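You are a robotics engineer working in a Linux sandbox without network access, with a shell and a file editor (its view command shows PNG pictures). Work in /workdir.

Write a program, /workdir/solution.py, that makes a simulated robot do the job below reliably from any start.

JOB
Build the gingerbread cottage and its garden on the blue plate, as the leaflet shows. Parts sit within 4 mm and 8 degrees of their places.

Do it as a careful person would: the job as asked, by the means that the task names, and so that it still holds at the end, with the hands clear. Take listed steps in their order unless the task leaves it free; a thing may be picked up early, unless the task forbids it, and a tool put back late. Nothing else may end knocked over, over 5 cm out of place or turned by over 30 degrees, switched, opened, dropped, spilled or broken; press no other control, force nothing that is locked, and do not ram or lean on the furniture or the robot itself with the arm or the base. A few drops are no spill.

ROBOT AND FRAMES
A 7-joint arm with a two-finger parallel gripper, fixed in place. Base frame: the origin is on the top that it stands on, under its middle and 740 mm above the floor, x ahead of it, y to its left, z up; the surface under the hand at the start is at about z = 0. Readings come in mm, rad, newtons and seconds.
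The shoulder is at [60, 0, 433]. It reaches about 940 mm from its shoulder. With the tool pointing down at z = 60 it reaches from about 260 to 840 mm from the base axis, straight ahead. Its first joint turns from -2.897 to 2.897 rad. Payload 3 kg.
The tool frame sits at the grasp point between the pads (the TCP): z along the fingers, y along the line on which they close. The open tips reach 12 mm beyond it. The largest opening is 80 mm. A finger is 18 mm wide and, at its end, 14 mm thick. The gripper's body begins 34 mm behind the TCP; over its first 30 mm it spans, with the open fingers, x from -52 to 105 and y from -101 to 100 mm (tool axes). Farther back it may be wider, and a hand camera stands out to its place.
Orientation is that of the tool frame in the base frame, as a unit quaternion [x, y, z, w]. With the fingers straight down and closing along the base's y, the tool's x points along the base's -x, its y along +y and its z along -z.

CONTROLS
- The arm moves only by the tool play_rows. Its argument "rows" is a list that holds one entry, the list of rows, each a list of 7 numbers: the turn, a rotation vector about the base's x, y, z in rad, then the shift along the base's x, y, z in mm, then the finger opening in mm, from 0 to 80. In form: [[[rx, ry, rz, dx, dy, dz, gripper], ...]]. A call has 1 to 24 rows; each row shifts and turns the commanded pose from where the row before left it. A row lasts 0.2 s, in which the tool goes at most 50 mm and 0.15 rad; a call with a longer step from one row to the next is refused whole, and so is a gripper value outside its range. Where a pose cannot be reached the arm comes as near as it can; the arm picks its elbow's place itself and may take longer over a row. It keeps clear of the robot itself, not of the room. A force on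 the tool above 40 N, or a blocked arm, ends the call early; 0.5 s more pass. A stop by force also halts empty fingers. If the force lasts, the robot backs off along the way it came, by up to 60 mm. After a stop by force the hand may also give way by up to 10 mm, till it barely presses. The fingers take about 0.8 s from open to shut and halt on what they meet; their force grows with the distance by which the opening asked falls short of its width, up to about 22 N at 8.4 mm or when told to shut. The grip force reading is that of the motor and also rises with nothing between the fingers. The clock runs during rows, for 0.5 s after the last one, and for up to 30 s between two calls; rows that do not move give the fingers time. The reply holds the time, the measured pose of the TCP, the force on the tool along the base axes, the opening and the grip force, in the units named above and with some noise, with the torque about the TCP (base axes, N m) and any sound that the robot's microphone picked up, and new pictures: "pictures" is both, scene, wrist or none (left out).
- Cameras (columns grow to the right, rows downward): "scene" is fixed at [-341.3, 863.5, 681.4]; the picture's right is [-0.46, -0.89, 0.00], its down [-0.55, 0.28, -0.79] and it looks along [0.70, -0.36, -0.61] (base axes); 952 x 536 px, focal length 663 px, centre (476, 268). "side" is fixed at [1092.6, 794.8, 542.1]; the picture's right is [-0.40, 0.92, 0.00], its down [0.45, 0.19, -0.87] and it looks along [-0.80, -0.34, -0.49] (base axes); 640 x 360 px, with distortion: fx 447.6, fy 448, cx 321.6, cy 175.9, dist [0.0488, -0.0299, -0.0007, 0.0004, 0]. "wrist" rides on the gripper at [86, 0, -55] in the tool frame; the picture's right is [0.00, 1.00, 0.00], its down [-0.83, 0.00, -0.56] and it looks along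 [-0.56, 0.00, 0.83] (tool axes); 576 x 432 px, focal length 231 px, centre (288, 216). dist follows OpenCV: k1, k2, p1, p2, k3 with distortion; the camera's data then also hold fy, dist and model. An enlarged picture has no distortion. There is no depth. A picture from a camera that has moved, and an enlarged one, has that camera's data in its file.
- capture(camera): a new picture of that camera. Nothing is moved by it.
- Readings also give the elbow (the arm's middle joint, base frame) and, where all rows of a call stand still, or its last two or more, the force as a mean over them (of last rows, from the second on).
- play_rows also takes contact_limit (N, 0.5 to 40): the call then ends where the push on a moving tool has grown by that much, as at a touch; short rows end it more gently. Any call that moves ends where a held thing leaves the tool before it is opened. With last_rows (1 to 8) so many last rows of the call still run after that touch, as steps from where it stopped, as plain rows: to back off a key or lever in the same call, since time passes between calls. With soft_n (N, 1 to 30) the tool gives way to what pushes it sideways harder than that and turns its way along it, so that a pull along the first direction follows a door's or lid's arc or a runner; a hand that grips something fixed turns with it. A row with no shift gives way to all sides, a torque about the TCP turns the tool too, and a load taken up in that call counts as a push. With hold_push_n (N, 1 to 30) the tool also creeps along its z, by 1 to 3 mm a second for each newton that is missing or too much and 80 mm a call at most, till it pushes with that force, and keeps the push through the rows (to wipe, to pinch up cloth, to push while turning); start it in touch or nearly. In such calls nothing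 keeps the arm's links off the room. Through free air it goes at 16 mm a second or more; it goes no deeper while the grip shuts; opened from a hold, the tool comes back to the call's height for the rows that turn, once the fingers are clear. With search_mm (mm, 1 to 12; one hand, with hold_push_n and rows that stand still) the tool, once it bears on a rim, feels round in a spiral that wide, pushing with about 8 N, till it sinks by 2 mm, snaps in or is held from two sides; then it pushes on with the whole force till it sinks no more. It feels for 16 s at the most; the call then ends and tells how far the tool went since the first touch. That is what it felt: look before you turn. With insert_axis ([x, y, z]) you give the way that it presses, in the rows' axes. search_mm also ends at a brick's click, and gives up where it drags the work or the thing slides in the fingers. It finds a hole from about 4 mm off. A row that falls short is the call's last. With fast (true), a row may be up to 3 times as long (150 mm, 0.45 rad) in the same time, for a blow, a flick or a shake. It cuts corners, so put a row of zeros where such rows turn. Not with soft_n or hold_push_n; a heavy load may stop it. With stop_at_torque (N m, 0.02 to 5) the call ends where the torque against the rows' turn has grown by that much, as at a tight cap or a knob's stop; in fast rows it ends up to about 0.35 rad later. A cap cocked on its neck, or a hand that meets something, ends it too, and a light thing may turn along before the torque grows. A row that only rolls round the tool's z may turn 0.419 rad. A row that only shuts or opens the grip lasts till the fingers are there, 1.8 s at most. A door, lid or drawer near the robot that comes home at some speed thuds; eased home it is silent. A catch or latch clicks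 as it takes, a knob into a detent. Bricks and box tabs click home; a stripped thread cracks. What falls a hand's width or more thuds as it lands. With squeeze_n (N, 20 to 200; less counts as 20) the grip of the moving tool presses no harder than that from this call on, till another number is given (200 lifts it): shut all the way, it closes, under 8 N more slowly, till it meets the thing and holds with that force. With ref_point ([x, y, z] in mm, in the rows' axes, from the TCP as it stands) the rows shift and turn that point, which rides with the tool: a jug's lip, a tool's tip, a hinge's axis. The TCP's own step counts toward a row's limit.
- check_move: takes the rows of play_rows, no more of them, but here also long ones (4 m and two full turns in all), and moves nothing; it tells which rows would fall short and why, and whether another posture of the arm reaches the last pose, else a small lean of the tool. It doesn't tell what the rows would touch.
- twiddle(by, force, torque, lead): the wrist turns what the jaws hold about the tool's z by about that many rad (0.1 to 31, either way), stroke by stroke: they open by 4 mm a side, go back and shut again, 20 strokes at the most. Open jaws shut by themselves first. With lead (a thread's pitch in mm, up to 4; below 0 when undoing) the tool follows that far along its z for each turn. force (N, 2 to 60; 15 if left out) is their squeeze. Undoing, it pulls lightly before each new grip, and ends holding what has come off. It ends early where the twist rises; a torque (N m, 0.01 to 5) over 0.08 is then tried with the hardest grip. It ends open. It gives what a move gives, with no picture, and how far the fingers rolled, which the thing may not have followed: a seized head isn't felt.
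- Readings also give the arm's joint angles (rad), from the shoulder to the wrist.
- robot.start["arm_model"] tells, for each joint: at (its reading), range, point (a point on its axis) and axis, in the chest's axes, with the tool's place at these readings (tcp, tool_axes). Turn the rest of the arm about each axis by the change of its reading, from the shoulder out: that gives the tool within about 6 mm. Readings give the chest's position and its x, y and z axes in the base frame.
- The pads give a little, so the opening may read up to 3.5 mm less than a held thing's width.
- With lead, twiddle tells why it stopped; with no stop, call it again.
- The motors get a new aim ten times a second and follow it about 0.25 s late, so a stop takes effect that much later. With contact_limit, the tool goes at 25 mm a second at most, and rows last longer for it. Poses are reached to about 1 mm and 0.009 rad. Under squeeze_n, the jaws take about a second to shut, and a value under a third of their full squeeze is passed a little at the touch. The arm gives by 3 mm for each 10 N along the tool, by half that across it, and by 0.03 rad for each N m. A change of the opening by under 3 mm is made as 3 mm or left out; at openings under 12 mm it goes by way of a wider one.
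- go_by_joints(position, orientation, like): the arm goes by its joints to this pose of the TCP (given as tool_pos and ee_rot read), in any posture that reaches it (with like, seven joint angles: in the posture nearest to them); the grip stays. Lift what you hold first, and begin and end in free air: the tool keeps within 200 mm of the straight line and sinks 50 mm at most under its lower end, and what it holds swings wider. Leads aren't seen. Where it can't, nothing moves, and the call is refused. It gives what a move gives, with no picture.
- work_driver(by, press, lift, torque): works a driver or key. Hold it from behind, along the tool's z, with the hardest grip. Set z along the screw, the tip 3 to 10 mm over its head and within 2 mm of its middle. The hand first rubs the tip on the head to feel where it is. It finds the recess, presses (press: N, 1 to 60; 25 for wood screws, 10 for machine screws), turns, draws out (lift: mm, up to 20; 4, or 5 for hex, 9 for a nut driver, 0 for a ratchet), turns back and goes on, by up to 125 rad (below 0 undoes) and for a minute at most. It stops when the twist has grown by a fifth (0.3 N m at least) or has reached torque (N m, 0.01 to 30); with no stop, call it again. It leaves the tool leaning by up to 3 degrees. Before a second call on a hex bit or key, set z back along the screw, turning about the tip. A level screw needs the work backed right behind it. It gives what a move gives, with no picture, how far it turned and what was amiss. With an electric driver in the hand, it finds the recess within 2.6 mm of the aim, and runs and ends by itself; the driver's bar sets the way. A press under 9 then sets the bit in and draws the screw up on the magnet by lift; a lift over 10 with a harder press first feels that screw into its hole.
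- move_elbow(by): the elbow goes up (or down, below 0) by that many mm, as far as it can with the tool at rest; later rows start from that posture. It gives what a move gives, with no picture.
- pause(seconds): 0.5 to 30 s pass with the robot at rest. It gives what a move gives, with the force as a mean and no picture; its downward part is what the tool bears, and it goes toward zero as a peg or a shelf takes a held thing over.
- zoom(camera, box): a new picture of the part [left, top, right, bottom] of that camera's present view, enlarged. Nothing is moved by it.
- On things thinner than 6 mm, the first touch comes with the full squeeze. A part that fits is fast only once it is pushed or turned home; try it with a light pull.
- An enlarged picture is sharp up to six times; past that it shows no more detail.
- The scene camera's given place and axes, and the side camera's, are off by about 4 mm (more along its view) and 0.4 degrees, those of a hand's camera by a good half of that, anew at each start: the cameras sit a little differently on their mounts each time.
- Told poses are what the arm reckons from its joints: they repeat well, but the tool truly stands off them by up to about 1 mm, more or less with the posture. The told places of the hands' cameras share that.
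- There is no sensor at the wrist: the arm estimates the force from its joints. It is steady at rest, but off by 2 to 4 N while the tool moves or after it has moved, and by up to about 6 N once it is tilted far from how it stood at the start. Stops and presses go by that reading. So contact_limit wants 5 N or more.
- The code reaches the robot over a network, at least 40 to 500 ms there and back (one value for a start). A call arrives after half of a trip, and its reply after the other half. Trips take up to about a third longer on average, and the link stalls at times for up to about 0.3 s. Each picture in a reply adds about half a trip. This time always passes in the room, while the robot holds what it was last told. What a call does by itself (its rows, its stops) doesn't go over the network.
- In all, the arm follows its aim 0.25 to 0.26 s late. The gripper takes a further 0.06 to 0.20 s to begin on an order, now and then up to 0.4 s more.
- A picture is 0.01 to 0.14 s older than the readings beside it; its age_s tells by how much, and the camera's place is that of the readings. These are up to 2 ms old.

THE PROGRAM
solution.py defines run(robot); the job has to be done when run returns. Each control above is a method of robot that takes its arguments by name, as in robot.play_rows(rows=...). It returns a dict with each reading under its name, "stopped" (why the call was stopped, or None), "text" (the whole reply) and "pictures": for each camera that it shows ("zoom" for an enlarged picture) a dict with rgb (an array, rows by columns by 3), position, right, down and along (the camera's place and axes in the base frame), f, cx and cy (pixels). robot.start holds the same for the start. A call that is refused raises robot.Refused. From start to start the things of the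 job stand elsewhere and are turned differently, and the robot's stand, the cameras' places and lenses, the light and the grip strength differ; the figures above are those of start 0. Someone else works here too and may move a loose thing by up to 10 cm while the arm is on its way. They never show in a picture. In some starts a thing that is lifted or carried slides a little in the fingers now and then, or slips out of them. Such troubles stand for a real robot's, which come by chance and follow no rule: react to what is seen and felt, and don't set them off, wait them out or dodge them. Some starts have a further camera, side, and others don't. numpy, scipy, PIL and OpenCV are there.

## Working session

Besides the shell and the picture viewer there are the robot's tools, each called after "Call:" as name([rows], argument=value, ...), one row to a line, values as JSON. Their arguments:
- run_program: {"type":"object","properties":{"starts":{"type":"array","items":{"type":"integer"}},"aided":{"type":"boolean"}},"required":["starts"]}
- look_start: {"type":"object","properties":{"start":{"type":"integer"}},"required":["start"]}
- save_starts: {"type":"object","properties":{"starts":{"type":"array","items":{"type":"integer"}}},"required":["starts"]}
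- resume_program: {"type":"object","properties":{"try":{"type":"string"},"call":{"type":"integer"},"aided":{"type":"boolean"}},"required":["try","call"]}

Start 0 reads:
clock: 0.0
tool_pos: [249.2, 368.2, 335.1]
ee_rot: [0.001, 1.0, 0.001, -0.001]
wrist_force: [0.0, 0.0, 0.0]
ft_torque: [0.0, 0.0, 0.0]
width: 80.0
grasp_force: 0.1
joint angles: [1.07, -0.258, 0.026, 2.628, 0.012, 0.771, 1.089]
elbow: [58.1, -0.1, 760.0]
chest position: [0.1, 0.1, 432.9]
chest axes: [[1.0, 0.0004, 0.0], [-0.0004, 1.0, 0.0], [0.0, 0.0, 1.0]]
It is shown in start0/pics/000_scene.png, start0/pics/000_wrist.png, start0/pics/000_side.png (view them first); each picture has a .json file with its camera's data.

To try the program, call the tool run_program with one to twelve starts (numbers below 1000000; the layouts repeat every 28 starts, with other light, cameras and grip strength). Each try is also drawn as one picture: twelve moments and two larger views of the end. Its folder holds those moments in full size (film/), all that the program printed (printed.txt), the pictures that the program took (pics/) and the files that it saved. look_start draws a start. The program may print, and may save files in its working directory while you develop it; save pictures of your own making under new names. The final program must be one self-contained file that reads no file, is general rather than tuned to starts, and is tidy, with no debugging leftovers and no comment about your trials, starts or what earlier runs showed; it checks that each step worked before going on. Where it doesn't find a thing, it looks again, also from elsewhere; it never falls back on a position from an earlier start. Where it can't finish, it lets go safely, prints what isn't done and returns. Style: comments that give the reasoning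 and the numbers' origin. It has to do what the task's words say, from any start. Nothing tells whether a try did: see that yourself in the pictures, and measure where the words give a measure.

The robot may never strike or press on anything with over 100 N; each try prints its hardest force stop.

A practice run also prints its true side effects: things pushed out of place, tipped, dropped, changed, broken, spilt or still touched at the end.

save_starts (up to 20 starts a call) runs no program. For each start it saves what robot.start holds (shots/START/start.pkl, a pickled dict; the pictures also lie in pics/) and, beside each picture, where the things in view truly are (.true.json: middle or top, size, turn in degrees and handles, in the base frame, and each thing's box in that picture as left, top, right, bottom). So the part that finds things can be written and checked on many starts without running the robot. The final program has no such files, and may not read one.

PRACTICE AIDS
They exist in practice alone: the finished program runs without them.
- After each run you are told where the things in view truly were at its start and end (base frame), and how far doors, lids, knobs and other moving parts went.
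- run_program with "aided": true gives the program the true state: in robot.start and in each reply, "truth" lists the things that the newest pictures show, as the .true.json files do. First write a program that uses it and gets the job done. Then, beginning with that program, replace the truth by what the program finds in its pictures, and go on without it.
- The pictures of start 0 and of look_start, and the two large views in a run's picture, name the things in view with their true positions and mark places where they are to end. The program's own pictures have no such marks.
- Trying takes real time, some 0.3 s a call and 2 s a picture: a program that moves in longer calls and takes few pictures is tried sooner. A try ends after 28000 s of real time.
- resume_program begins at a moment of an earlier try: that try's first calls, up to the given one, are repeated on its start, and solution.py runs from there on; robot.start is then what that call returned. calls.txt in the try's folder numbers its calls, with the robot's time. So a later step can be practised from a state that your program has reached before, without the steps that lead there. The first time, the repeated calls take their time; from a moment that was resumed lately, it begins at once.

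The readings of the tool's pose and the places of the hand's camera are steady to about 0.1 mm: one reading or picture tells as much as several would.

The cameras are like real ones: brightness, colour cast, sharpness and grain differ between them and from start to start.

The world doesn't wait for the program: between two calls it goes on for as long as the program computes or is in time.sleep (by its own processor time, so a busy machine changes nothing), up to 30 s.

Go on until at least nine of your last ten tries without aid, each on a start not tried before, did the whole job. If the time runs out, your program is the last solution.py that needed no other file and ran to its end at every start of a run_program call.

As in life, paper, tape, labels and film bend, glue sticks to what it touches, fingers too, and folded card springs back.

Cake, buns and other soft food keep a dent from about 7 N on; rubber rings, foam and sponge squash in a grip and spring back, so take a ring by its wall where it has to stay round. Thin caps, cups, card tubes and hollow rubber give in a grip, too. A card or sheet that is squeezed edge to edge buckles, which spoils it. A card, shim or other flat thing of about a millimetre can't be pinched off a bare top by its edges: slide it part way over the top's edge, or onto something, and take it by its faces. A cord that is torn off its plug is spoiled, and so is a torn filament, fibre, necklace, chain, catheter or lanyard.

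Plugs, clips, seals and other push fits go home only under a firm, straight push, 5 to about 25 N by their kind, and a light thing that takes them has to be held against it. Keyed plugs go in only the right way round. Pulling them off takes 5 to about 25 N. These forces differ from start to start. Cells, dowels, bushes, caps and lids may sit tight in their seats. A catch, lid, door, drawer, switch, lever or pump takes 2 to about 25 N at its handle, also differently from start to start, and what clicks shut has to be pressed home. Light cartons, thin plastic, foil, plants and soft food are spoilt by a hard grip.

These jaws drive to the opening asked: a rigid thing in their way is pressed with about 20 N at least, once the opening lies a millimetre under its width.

```bash
cd /workdir; ls -laR . | head -50; cat start0/pics/*.json; nproc; free -g; python3 --version; pip list 2>/dev/null | head -50
```

```text
.:
total 16
drwxr-xr-x  4 agent agent 4096 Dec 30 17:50 .
drwxr-xr-x 22 root  root  4096 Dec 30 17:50 ..
drwxr-xr-x  2 agent agent 4096 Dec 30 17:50 pics
drwxr-xr-x  3 agent agent 4096 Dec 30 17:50 start0

./pics:
total 8
drwxr-xr-x 2 agent agent 4096 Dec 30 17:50 .
drwxr-xr-x 4 agent agent 4096 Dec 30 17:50 ..

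./start0:
total 12
drwxr-xr-x 3 agent agent 4096 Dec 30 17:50 .
drwxr-xr-x 4 agent agent 4096 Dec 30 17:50 ..
drwxr-xr-x 2 agent agent 4096 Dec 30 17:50 pics

./start0/pics:
total 1564
drwxr-xr-x 2 agent agent   4096 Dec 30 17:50 .
drwxr-xr-x 3 agent agent   4096 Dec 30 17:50 ..
-rw-r--r-- 1 agent agent    195 Jan  1  1970 000_scene.json
-rw-r--r-- 1 agent agent 807143 Jan  1  1970 000_scene.png
-rw-r--r-- 1 agent agent    273 Jan  1  1970 000_side.json
-rw-r--r-- 1 agent agent 414510 Jan  1  1970 000_side.png
-rw-r--r-- 1 agent agent    192 Jan  1  1970 000_wrist.json
-rw-r--r-- 1 agent agent 351128 Jan  1  1970 000_wrist.png
{"position": [-341.3, 863.5, 681.4], "right": [-0.4566, -0.8897, 0.0], "down": [-0.5456, 0.28, -0.7899], "along": [0.7027, -0.3607, -0.6132], "f": 663.2, "cx": 476.0, "cy": 268.0, "age_s": 0.026}{"position": [1092.6, 794.8, 542.1], "right": [-0.3958, 0.9184, 0.0], "down": [0.4501, 0.194, -0.8717], "along": [-0.8005, -0.345, -0.4901], "f": 447.6, "cx": 321.6, "cy": 175.9, "fy": 448.0, "dist": [0.0488, -0.0299, -0.0007, 0.0004, 0], "model": "radial", "age_s": 0.025}{"position": [164.9, 368.2, 390.7], "right": [0.0003, 1.0, 0.0024], "down": [0.8274, -0.0016, 0.5616], "along": [0.5616, 0.0018, -0.8274], "f": 231.4, "cx": 288.0, "cy": 216.0, "age_s": 0.031}2
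               total        used        free      shared  buff/cache   available
Mem:               3           0           3           0           0           3
Swap:              0           0           0
Python 3.13.15
```

View /workdir/start0/pics/000_scene.png

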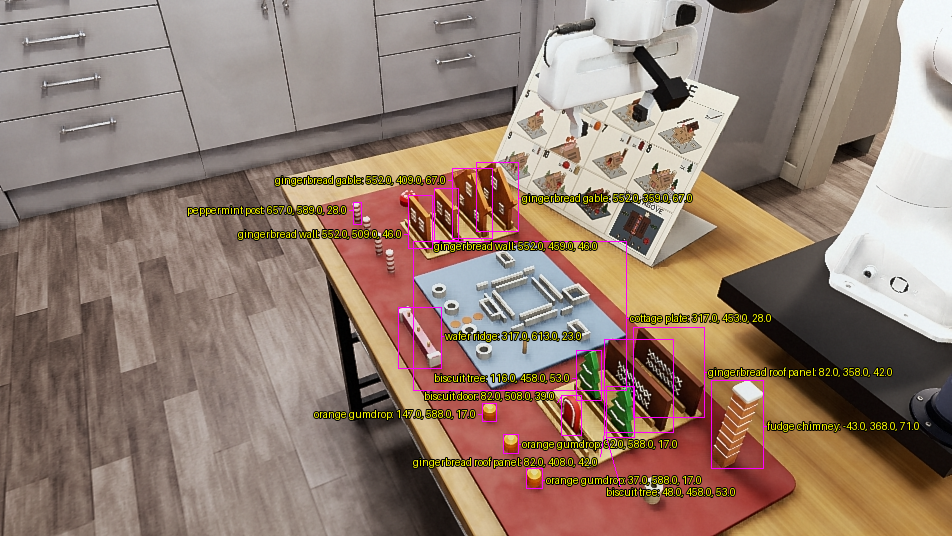

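View /workdir/start0/pics/000_wrist.png

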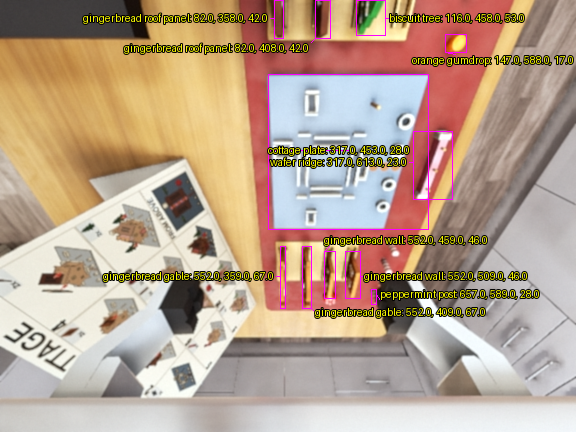

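View /workdir/start0/pics/000_side.png

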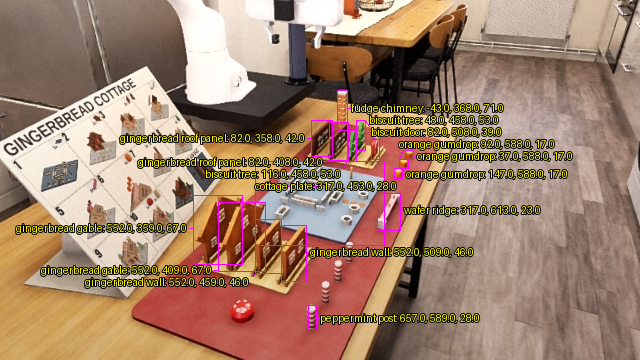

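Call:
save_starts(starts=[0,1,2,3,4,5,6,7,8,9,10,11,12,13,14,15,16,17,18,19])

```text
shots/0: start.pkl, pics/000_scene.true.json, pics/000_wrist.true.json, pics/000_side.true.json
shots/1: start.pkl, pics/000_scene.true.json, pics/000_wrist.true.json, pics/000_side.true.json
shots/2: start.pkl, pics/000_scene.true.json, pics/000_wrist.true.json, pics/000_side.true.json
shots/3: start.pkl, pics/000_scene.true.json, pics/000_wrist.true.json, pics/000_side.true.json
shots/4: start.pkl, pics/000_scene.true.json, pics/000_wrist.true.json, pics/000_side.true.json
shots/5: start.pkl, pics/000_scene.true.json, pics/000_wrist.true.json, pics/000_side.true.json
shots/6: start.pkl, pics/000_scene.true.json, pics/000_wrist.true.json, pics/000_side.true.json
shots/7: start.pkl, pics/000_scene.true.json, pics/000_wrist.true.json, pics/000_side.true.json
shots/8: start.pkl, pics/000_scene.true.json, pics/000_wrist.true.json, pics/000_side.true.json
shots/9: start.pkl, pics/000_scene.true.json, pics/000_wrist.true.json, pics/000_side.true.json
shots/10: start.pkl, pics/000_scene.true.json, pics/000_wrist.true.json, pics/000_side.true.json
shots/11: start.pkl, pics/000_scene.true.json, pics/000_wrist.true.json, pics/000_side.true.json
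shots/12: start.pkl, pics/000_scene.true.json, pics/000_wrist.true.json, pics/000_side.true.json
shots/13: start.pkl, pics/000_scene.true.json, pics/000_wrist.true.json, pics/000_side.true.json
shots/14: start.pkl, pics/000_scene.true.json, pics/000_wrist.true.json, pics/000_side.true.json
shots/15: start.pkl, pics/000_scene.true.json, pics/000_wrist.true.json, pics/000_side.true.json
shots/16: start.pkl, pics/000_scene.true.json, pics/000_wrist.true.json, pics/000_side.true.json
shots/17: start.pkl, pics/000_scene.true.json, pics/000_wrist.true.json, pics/000_side.true.json
shots/18: start.pkl, pics/000_scene.true.json, pics/000_wrist.true.json, pics/000_side.true.json
shots/19: start.pkl, pics/000_scene.true.json, pics/000_wrist.true.json, pics/000_side.true.json
```

Call:
look_start(start=1)

```text
clock: 0.0
tool_pos: [409.3, 257.1, 267.3]
ee_rot: [0.0, 1.0, 0.0, 0.0]
wrist_force: [0.0, 0.0, 0.0]
ft_torque: [0.0, 0.0, 0.0]
width: 80.2
grasp_force: 0.0
joint angles: [0.611, -0.044, 0.024, 2.615, 0.002, 0.572, 0.634]
elbow: [115.0, 41.0, 751.7]
chest position: [-0.0, 0.0, 433.1]
chest axes: [[1.0, 0.0, 0.0], [0.0, 1.0, 0.0], [0.0, 0.0, 1.0]]
pictures: runs/002_start1/pics/000_scene.png, runs/002_start1/pics/000_wrist.png, runs/002_start1/pics/000_side.png
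```

```bash
cd /workdir; cat shots/0/pics/000_scene.true.json; echo; python3 -c "
import pickle
d=pickle.load(open('shots/0/start.pkl','rb'))
for k,v in d.items():
    if k!='pictures': print(k,v)
print({k:{a:(b if a!='rgb' else b.shape) for a,b in v.items()} for k,v in d['pictures'].items()})
"; python3 -c "import cv2,scipy,numpy; print(cv2.__version__,scipy.__version__,numpy.__version__)"; python3 -c "import matplotlib"; python3 -c "import torch"; which gcc g++
```

```text
{"time_s": 0.0, "things": [{"name": "cottage plate", "centre": [317.0, 453.0, 28.0], "size": [270.0, 226.0, 40.0], "yaw": -180.0, "tilt": 0, "foot_top_z": [8.0, 48.0], "box": [413, 241, 626, 390]}, {"name": "gingerbread gable", "centre": [552.0, 409.0, 67.0], "size": [144.0, 8.0, 108.0], "yaw": -180.0, "tilt": 0, "foot_top_z": [13.0, 121.0], "box": [452, 168, 492, 238]}, {"name": "gingerbread gable", "centre": [552.0, 359.0, 67.0], "size": [144.0, 8.0, 108.0], "yaw": -180.0, "tilt": 0, "foot_top_z": [13.0, 121.0], "box": [476, 162, 518, 231]}, {"name": "gingerbread wall", "centre": [552.0, 509.0, 46.0], "size": [77.0, 8.0, 66.0], "yaw": -180.0, "tilt": 0, "foot_top_z": [13.0, 79.0], "box": [408, 195, 432, 248]}, {"name": "gingerbread wall", "centre": [552.0, 459.0, 46.0], "size": [77.0, 8.0, 66.0], "yaw": -180.0, "tilt": 0, "foot_top_z": [13.0, 79.0], "box": [434, 188, 458, 240]}, {"name": "gingerbread roof panel", "centre": [82.0, 408.0, 42.0], "size": [120.0, 8.0, 58.0], "yaw": -180.0, "tilt": 0, "foot_top_z": [13.0, 71.0], "box": [604, 339, 673, 432]}, {"name": "gingerbread roof panel", "centre": [82.0, 358.0, 42.0], "size": [120.0, 8.0, 58.0], "yaw": -180.0, "tilt": 0, "foot_top_z": [13.0, 71.0], "box": [633, 327, 704, 417]}, {"name": "wafer ridge", "centre": [317.0, 613.0, 23.0], "size": [18.0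, 116.0, 29.0], "yaw": -90.0, "tilt": 0, "foot_top_z": [8.0, 37.0], "box": [398, 307, 441, 368]}, {"name": "orange gumdrop", "centre": [147.0, 588.0, 17.0], "size": [18.0, 17.0, 18.0], "yaw": -180.0, "tilt": 0, "foot_top_z": [8.0, 26.0], "box": [482, 403, 496, 421]}, {"name": "orange gumdrop", "centre": [92.0, 588.0, 17.0], "size": [18.0, 17.0, 18.0], "yaw": -180.0, "tilt": 0, "foot_top_z": [8.0, 26.0], "box": [503, 434, 518, 453]}, {"name": "orange gumdrop", "centre": [37.0, 588.0, 17.0], "size": [18.0, 17.0, 18.0], "yaw": -180.0, "tilt": 0, "foot_top_z": [8.0, 26.0], "box": [526, 468, 542, 488]}, {"name": "biscuit door", "centre": [82.0, 508.0, 39.0], "size": [30.0, 8.0, 51.0], "yaw": -180.0, "tilt": 0, "foot_top_z": [13.0, 64.0], "box": [561, 395, 581, 435]}, {"name": "biscuit tree", "centre": [116.0, 458.0, 53.0], "size": [48.0, 8.0, 80.0], "yaw": -180.0, "tilt": 0, "foot_top_z": [13.0, 93.0], "box": [576, 350, 601, 400]}, {"name": "biscuit tree", "centre": [48.0, 458.0, 53.0], "size": [48.0, 8.0, 80.0], "yaw": -180.0, "tilt": 0, "foot_top_z": [13.0, 93.0], "box": [606, 386, 634, 437]}, {"name": "fudge chimney", "centre": [-43.0, 368.0, 71.0], "size": [24.0, 24.0, 126.0], "yaw": -180.0, "tilt": 0, "foot_top_z": [8.0, 134.0], "box": [711, 380, 763, 468]}, {"name": "peppermint post", "centre": [657.0, 589.0, 28.0], "size": [12.0, 12.0, 40.0], "yaw": -180.0, "tilt": 0, "foot_top_z": [8.0, 48.0], "box": [353, 202, 361, 224]}]}
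stopped None
text clock: 0.0
tool_pos: [249.2, 368.2, 335.1]
ee_rot: [0.001, 1.0, 0.001, -0.001]
wrist_force: [0.0, 0.0, 0.0]
ft_torque: [0.0, 0.0, 0.0]
width: 80.0
grasp_force: 0.1
joint angles: [1.07, -0.258, 0.026, 2.628, 0.012, 0.771, 1.089]
elbow: [58.1, -0.1, 760.0]
chest position: [0.1, 0.1, 432.9]
chest axes: [[1.0, 0.0004, 0.0], [-0.0004, 1.0, 0.0], [0.0, 0.0, 1.0]]
clock 0.0
tool_pos [249.2, 368.2, 335.1]
ee_rot [0.001, 1.0, 0.001, -0.001]
wrist_force [0.0, 0.0, 0.0]
ft_torque [0.0, 0.0, 0.0]
width 80.0
grasp_force 0.1
joint angles [1.07, -0.258, 0.026, 2.628, 0.012, 0.771, 1.089]
elbow [58.1, -0.1, 760.0]
chest position [0.1, 0.1, 432.9]
chest axes [[1.0, 0.0004, 0.0], [-0.0004, 1.0, 0.0], [0.0, 0.0, 1.0]]
arm_model {'at': [1.07024, -0.25883, 0.02548, 2.62794, 0.01222, 0.77231, 1.08839], 'range': [[-2.86234, 2.86234], [-1.72788, 1.72788], [-2.86234, 2.86234], [0.10472, 3.03687], [-2.86234, 2.86234], [-0.57596, 3.12414], [-3.64774, 2.07694]], 'point': [[60.0, 0.0, 0.0], [60.0, 0.0, 0.0], [21.2, -70.9, 305.5], [57.6, 0.0, 326.6], [208.7, 290.1, 109.1], [208.7, 290.1, 109.1], [249.5, 368.1, 2.2]], 'axis': [[0.0, 0.0, 1.0], [-0.8773, 0.4799, 0.0], [-0.1228, -0.2245, 0.9667], [-0.8889, 0.4581, -0.0065], [0.3238, 0.6182, -0.7163], [-0.8849, 0.4658, 0.0019], [-0.0017, 0.001, -1.0]], 'slides': [False, False, False, False, False, False, False], 'tcp': [249.3, 368.2, -97.8], 'tool_axes': [[-1.0, 0.002, 0.0017], [0.002, 1.0, 0.001], [-0.0017, 0.001, -1.0]]}
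{'scene': {'position': array([-341.3,  863.5,  681.4]), 'right': array([-0.4566, -0.8897,  0.    ]), 'down': array([-0.5456,  0.28  , -0.7899]), 'along': array([ 0.7027, -0.3607, -0.6132]), 'f': 663.2, 'cx': 476.0, 'cy': 268.0, 'age_s': 0.026, 'rgb': (536, 952, 3)}, 'wrist': {'position': array([164.9, 368.2, 390.7]), 'right': array([3.0e-04, 1.0e+00, 2.4e-03]), 'down': array([ 0.8274, -0.0016,  0.5616]), 'along': array([ 0.5616,  0.0018, -0.8274]), 'f': 231.4, 'cx': 288.0, 'cy': 216.0, 'age_s': 0.031, 'rgb': (432, 576, 3)}, 'side': {'position': array([1092.6,  794.8,  542.1]), 'right': array([-0.3958,  0.9184,  0.    ]), 'down': array([ 0.4501,  0.194 , -0.8717]), 'along': array([-0.8005, -0.345 , -0.4901]), 'f': 447.6, 'cx': 321.6, 'cy': 175.9, 'fy': 448.0, 'dist': array([ 0.0488, -0.0299, -0.0007,  0.0004,  0.    ]), 'model': 'radial', 'age_s': 0.025, 'rgb': (360, 640, 3)}}
4.12.0 1.16.1 2.3.5Traceback (most recent call last):
  File "<string>", line 1, in <module>
    import matplotlib
ModuleNotFoundError: No module named 'matplotlib'
Traceback (most recent call last):
  File "<string>", line 1, in <module>
    import torch
ModuleNotFoundError: No module named 'torch'
which: no gcc in (/usr/local/sbin:/usr/local/bin:/usr/sbin:/usr/bin:/sbin:/bin)
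which: no g++ in (/usr/local/sbin:/usr/local/bin:/usr/sbin:/usr/bin:/sbin:/bin)
```

View /workdir/runs/002_start1/pics/000_scene.png

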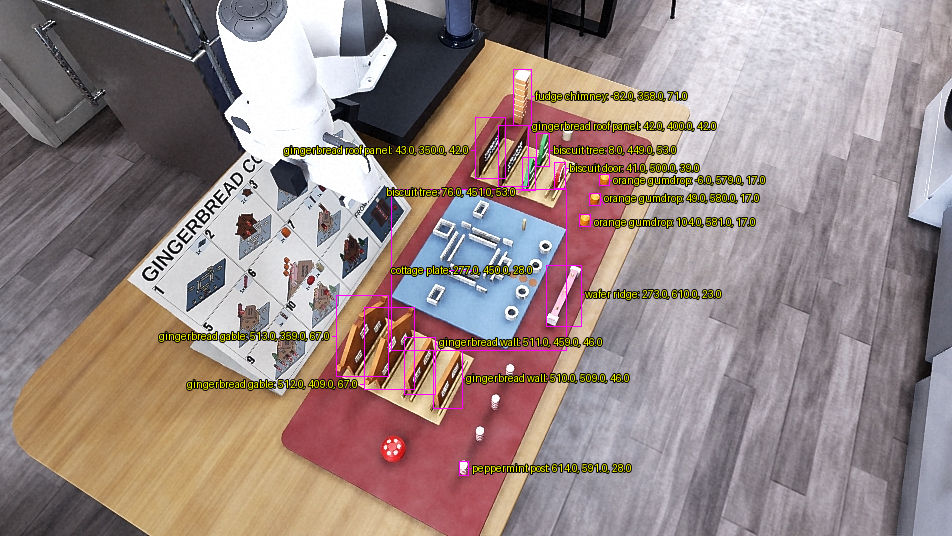

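Call:
save_starts(starts=[20,21,22,23,24,25,26,27])

```text
shots/20: start.pkl, pics/000_scene.true.json, pics/000_wrist.true.json, pics/000_side.true.json
shots/21: start.pkl, pics/000_scene.true.json, pics/000_wrist.true.json, pics/000_side.true.json
shots/22: start.pkl, pics/000_scene.true.json, pics/000_wrist.true.json, pics/000_side.true.json
shots/23: start.pkl, pics/000_scene.true.json, pics/000_wrist.true.json, pics/000_side.true.json
shots/24: start.pkl, pics/000_scene.true.json, pics/000_wrist.true.json, pics/000_side.true.json
shots/25: start.pkl, pics/000_scene.true.json, pics/000_wrist.true.json, pics/000_side.true.json
shots/26: start.pkl, pics/000_scene.true.json, pics/000_wrist.true.json, pics/000_side.true.json
shots/27: start.pkl, pics/000_scene.true.json, pics/000_wrist.true.json, pics/000_side.true.json
```

```bash
cd /workdir; mkdir -p dev; cat > dev/ov.py <<'E'
import pickle,json,numpy as np,cv2
ims=[]
for s in range(28):
    d=pickle.load(open(f'shots/{s}/start.pkl','rb'))
    th={}
    for c in d['pictures']:
        t=json.load(open(f'shots/{s}/pics/000_{c}.true.json'))['things']
        for x in t: th[(x['name'],tuple(x['centre']))]=x
    pl=[x for x in th.values() if x['name']=='cottage plate']
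    p=d['pictures']
    print(s,d['tool_pos'],d['ee_rot'],list(p),[ (p[c]['rgb'].shape[:2],p[c]['f']) for c in p],p['scene']['position'],pl[0]['centre'],pl[0]['yaw'],len(th))
    im=cv2.resize(p['scene']['rgb'],(476,268),interpolation=cv2.INTER_AREA)
    cv2.putText(im,str(s),(5,25),0,0.9,(255,255,0),2)
    ims.append(im)
for k in range(2):
    sub=ims[k*16:(k+1)*16]
    while len(sub)<16: sub.append(np.zeros_like(ims[0]))
    M=np.vstack([np.hstack(sub[i*4:i*4+4]) for i in range(4)])
    cv2.imwrite(f'dev/ov{k}.jpg',M[...,::-1])
E
python3 dev/ov.py
```

```text
0 [249.2, 368.2, 335.1] [0.001, 1.0, 0.001, -0.001] ['scene', 'wrist', 'side'] [((536, 952), 663.2), ((432, 576), 231.4), ((360, 640), 447.6)] [-341.3  863.5  681.4] [317.0, 453.0, 28.0] -180.0 16
1 [409.3, 257.1, 267.3] [0.0, 1.0, 0.0, 0.0] ['scene', 'wrist', 'side'] [((536, 952), 574.7), ((432, 576), 231.4), ((360, 640), 488.5)] [766.3 695.7 910.4] [277.0, 450.0, 28.0] -179.0 16
2 [476.3, 294.9, 273.8] [-0.001, 1.0, 0.0, 0.001] ['scene', 'wrist', 'side'] [((536, 952), 686.2), ((432, 576), 231.4), ((360, 640), 488.5)] [-515.7  619.8  647.1] [281.0, 465.0, 28.0] -180.0 16
3 [30.1, 424.8, 323.1] [0.0, 1.0, 0.0, 0.0] ['scene', 'wrist', 'side'] [((536, 952), 627.0), ((432, 576), 231.4), ((360, 640), 488.5)] [-71.2 838.9 876.8] [349.0, 449.0, 28.0] 180.0 16
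4 [342.1, 424.7, 339.8] [-0.001, 1.0, 0.0, 0.0] ['scene', 'wrist', 'side'] [((536, 952), 631.5), ((432, 576), 231.4), ((360, 640), 488.5)] [-208.3  858.9  816. ] [315.0, 458.0, 28.0] 179.0 16
5 [482.3, 137.7, 329.9] [0.0, 1.0, 0.0, 0.0] ['scene', 'wrist', 'side'] [((536, 952), 600.8), ((432, 576), 231.4), ((360, 640), 488.5)] [ -99.9 1019.3  881.6] [274.0, 464.0, 28.0] 180.0 16
6 [474.7, 101.5, 312.4] [-0.001, 1.0, 0.0, 0.002] ['scene', 'wrist', 'side'] [((536, 952), 683.4), ((432, 576), 231.4), ((360, 640), 488.5)] [-185.4  842.9  682.6] [422.0, 347.0, 28.0] -179.0 16
7 [494.2, 120.6, 284.9] [0.0, 1.0, 0.0, 0.0] ['scene', 'wrist', 'side'] [((536, 952), 596.7), ((432, 576), 231.4), ((360, 640), 488.5)] [790.3 832.1 843.9] [286.0, 452.0, 28.0] 179.0 16
8 [-43.8, 400.0, 288.5] [-0.001, 1.0, 0.0, -0.001] ['scene', 'wrist', 'side'] [((536, 952), 700.5), ((432, 576), 231.4), ((360, 640), 488.5)] [-498.3  770.1  685.8] [256.0, 452.0, 28.0] -179.0 16
9 [-20.9, 476.9, 337.8] [-0.001, 1.0, 0.0, 0.0] ['scene', 'wrist', 'side'] [((536, 952), 736.3), ((432, 576), 231.4), ((360, 640), 488.5)] [1278.9 1011.   878.8] [295.0, 454.0, 28.0] -180.0 16
10 [31.5, 431.0, 267.8] [-0.001, 1.0, 0.0, -0.002] ['scene', 'wrist', 'side'] [((536, 952), 705.8), ((432, 576), 231.4), ((360, 640), 488.5)] [-335.8  934.1  765.6] [300.0, 457.0, 28.0] -179.0 16
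11 [259.1, 409.4, 261.6] [0.0, 1.0, 0.0, 0.0] ['scene', 'wrist', 'side'] [((536, 952), 658.0), ((432, 576), 231.4), ((360, 640), 454.2)] [-316.2  880.3  620. ] [332.0, 445.0, 28.0] 179.0 16
12 [-24.1, 470.0, 311.5] [-0.001, 1.0, 0.002, -0.001] ['scene', 'wrist', 'side'] [((536, 952), 659.9), ((432, 576), 231.4), ((360, 640), 488.5)] [-350.9  868.2  728.9] [277.0, 455.0, 28.0] -180.0 16
13 [480.4, 68.0, 350.6] [0.0, 1.0, 0.0, 0.0] ['scene', 'wrist', 'side'] [((536, 952), 591.6), ((432, 576), 231.4), ((360, 640), 488.5)] [-333.2  768.7  773. ] [303.0, 449.0, 28.0] -180.0 16
14 [-43.2, 383.1, 286.6] [-0.001, 1.0, 0.001, 0.0] ['scene', 'wrist', 'side'] [((536, 952), 584.6), ((432, 576), 231.4), ((360, 640), 488.5)] [900.3 915.1 773. ] [318.0, 456.0, 28.0] -180.0 16
15 [482.5, 284.4, 318.1] [0.0, 1.0, 0.0, 0.0] ['scene', 'wrist', 'side'] [((536, 952), 736.3), ((432, 576), 231.4), ((360, 640), 488.5)] [-509.8 1054.  1092.3] [270.0, 449.0, 28.0] 179.0 16
16 [145.2, 456.0, 343.3] [0.0, 1.0, 0.0, 0.0] ['scene', 'wrist', 'side'] [((536, 952), 736.3), ((432, 576), 231.4), ((360, 640), 488.5)] [1326.9  815.2  925.3] [306.0, 456.0, 28.0] -180.0 16
17 [169.1, 454.5, 264.2] [0.0, 1.0, 0.0, 0.0] ['scene', 'wrist', 'side'] [((536, 952), 736.3), ((432, 576), 231.4), ((360, 640), 488.5)] [ 981.1 1096.9 1041.2] [315.0, 457.0, 28.0] -180.0 16
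18 [499.4, 252.9, 295.6] [0.0, 1.0, 0.0, 0.0] ['scene', 'wrist', 'side'] [((536, 952), 700.1), ((432, 576), 231.4), ((360, 640), 488.5)] [-361.7  942.5  660.5] [300.0, 465.0, 28.0] -180.0 16
19 [379.7, 310.4, 249.0] [-0.001, 1.0, 0.0, 0.0] ['scene', 'wrist', 'side'] [((536, 952), 736.3), ((432, 576), 231.4), ((360, 640), 488.5)] [-210.6 1162.1  695.2] [283.0, 458.0, 28.0] -179.0 16
20 [211.6, 347.8, 280.1] [0.001, 1.0, 0.001, -0.001] ['scene', 'wrist', 'side'] [((536, 952), 736.3), ((432, 576), 231.4), ((360, 640), 486.6)] [-425.2 1241.   853.5] [329.0, 448.0, 28.0] -179.0 16
21 [83.8, 429.1, 303.0] [0.0, 1.0, 0.0, 0.0] ['scene', 'wrist', 'side'] [((536, 952), 736.3), ((432, 576), 231.4), ((360, 640), 482.6)] [ 855.8 1236.1  995.7] [323.0, 460.0, 28.0] 179.0 16
22 [23.2, 441.2, 321.6] [-0.001, 1.0, 0.0, 0.0] ['scene', 'wrist', 'side'] [((536, 952), 653.4), ((432, 576), 231.4), ((360, 640), 488.5)] [ 17.  847.3 894.5] [370.0, 396.0, 28.0] 179.0 16
23 [371.1, 351.0, 273.8] [-0.001, 1.0, -0.001, 0.0] ['scene', 'wrist', 'side'] [((536, 952), 687.3), ((432, 576), 231.4), ((360, 640), 483.7)] [-158.7  997.5  845.6] [336.0, 455.0, 28.0] 179.0 16
24 [401.5, 272.2, 253.9] [-0.001, 1.0, 0.0, 0.0] ['scene', 'wrist', 'side'] [((536, 952), 635.1), ((432, 576), 231.4), ((360, 640), 488.5)] [-293.5  754.3  844.7] [287.0, 452.0, 28.0] 179.0 16
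25 [542.1, -139.7, 246.0] [0.0, 1.0, 0.0, 0.0] ['scene', 'wrist', 'side'] [((536, 952), 645.5), ((432, 576), 231.4), ((360, 640), 488.5)] [282.3 741.  748.2] [574.0, 78.0, 28.0] 135.0 16
26 [50.9, 385.8, 260.3] [-0.001, 1.0, 0.001, -0.001] ['scene', 'wrist', 'side'] [((536, 952), 736.3), ((432, 576), 231.4), ((360, 640), 488.5)] [-426.5  998.7  653.1] [259.0, 457.0, 28.0] 179.0 16
27 [327.7, 373.7, 285.4] [0.0, 1.0, -0.001, 0.0] ['scene', 'wrist', 'side'] [((536, 952), 658.2), ((432, 576), 231.4), ((360, 640), 488.5)] [ 34.2 957.4 923.5] [330.0, 456.0, 28.0] 180.0 16
```

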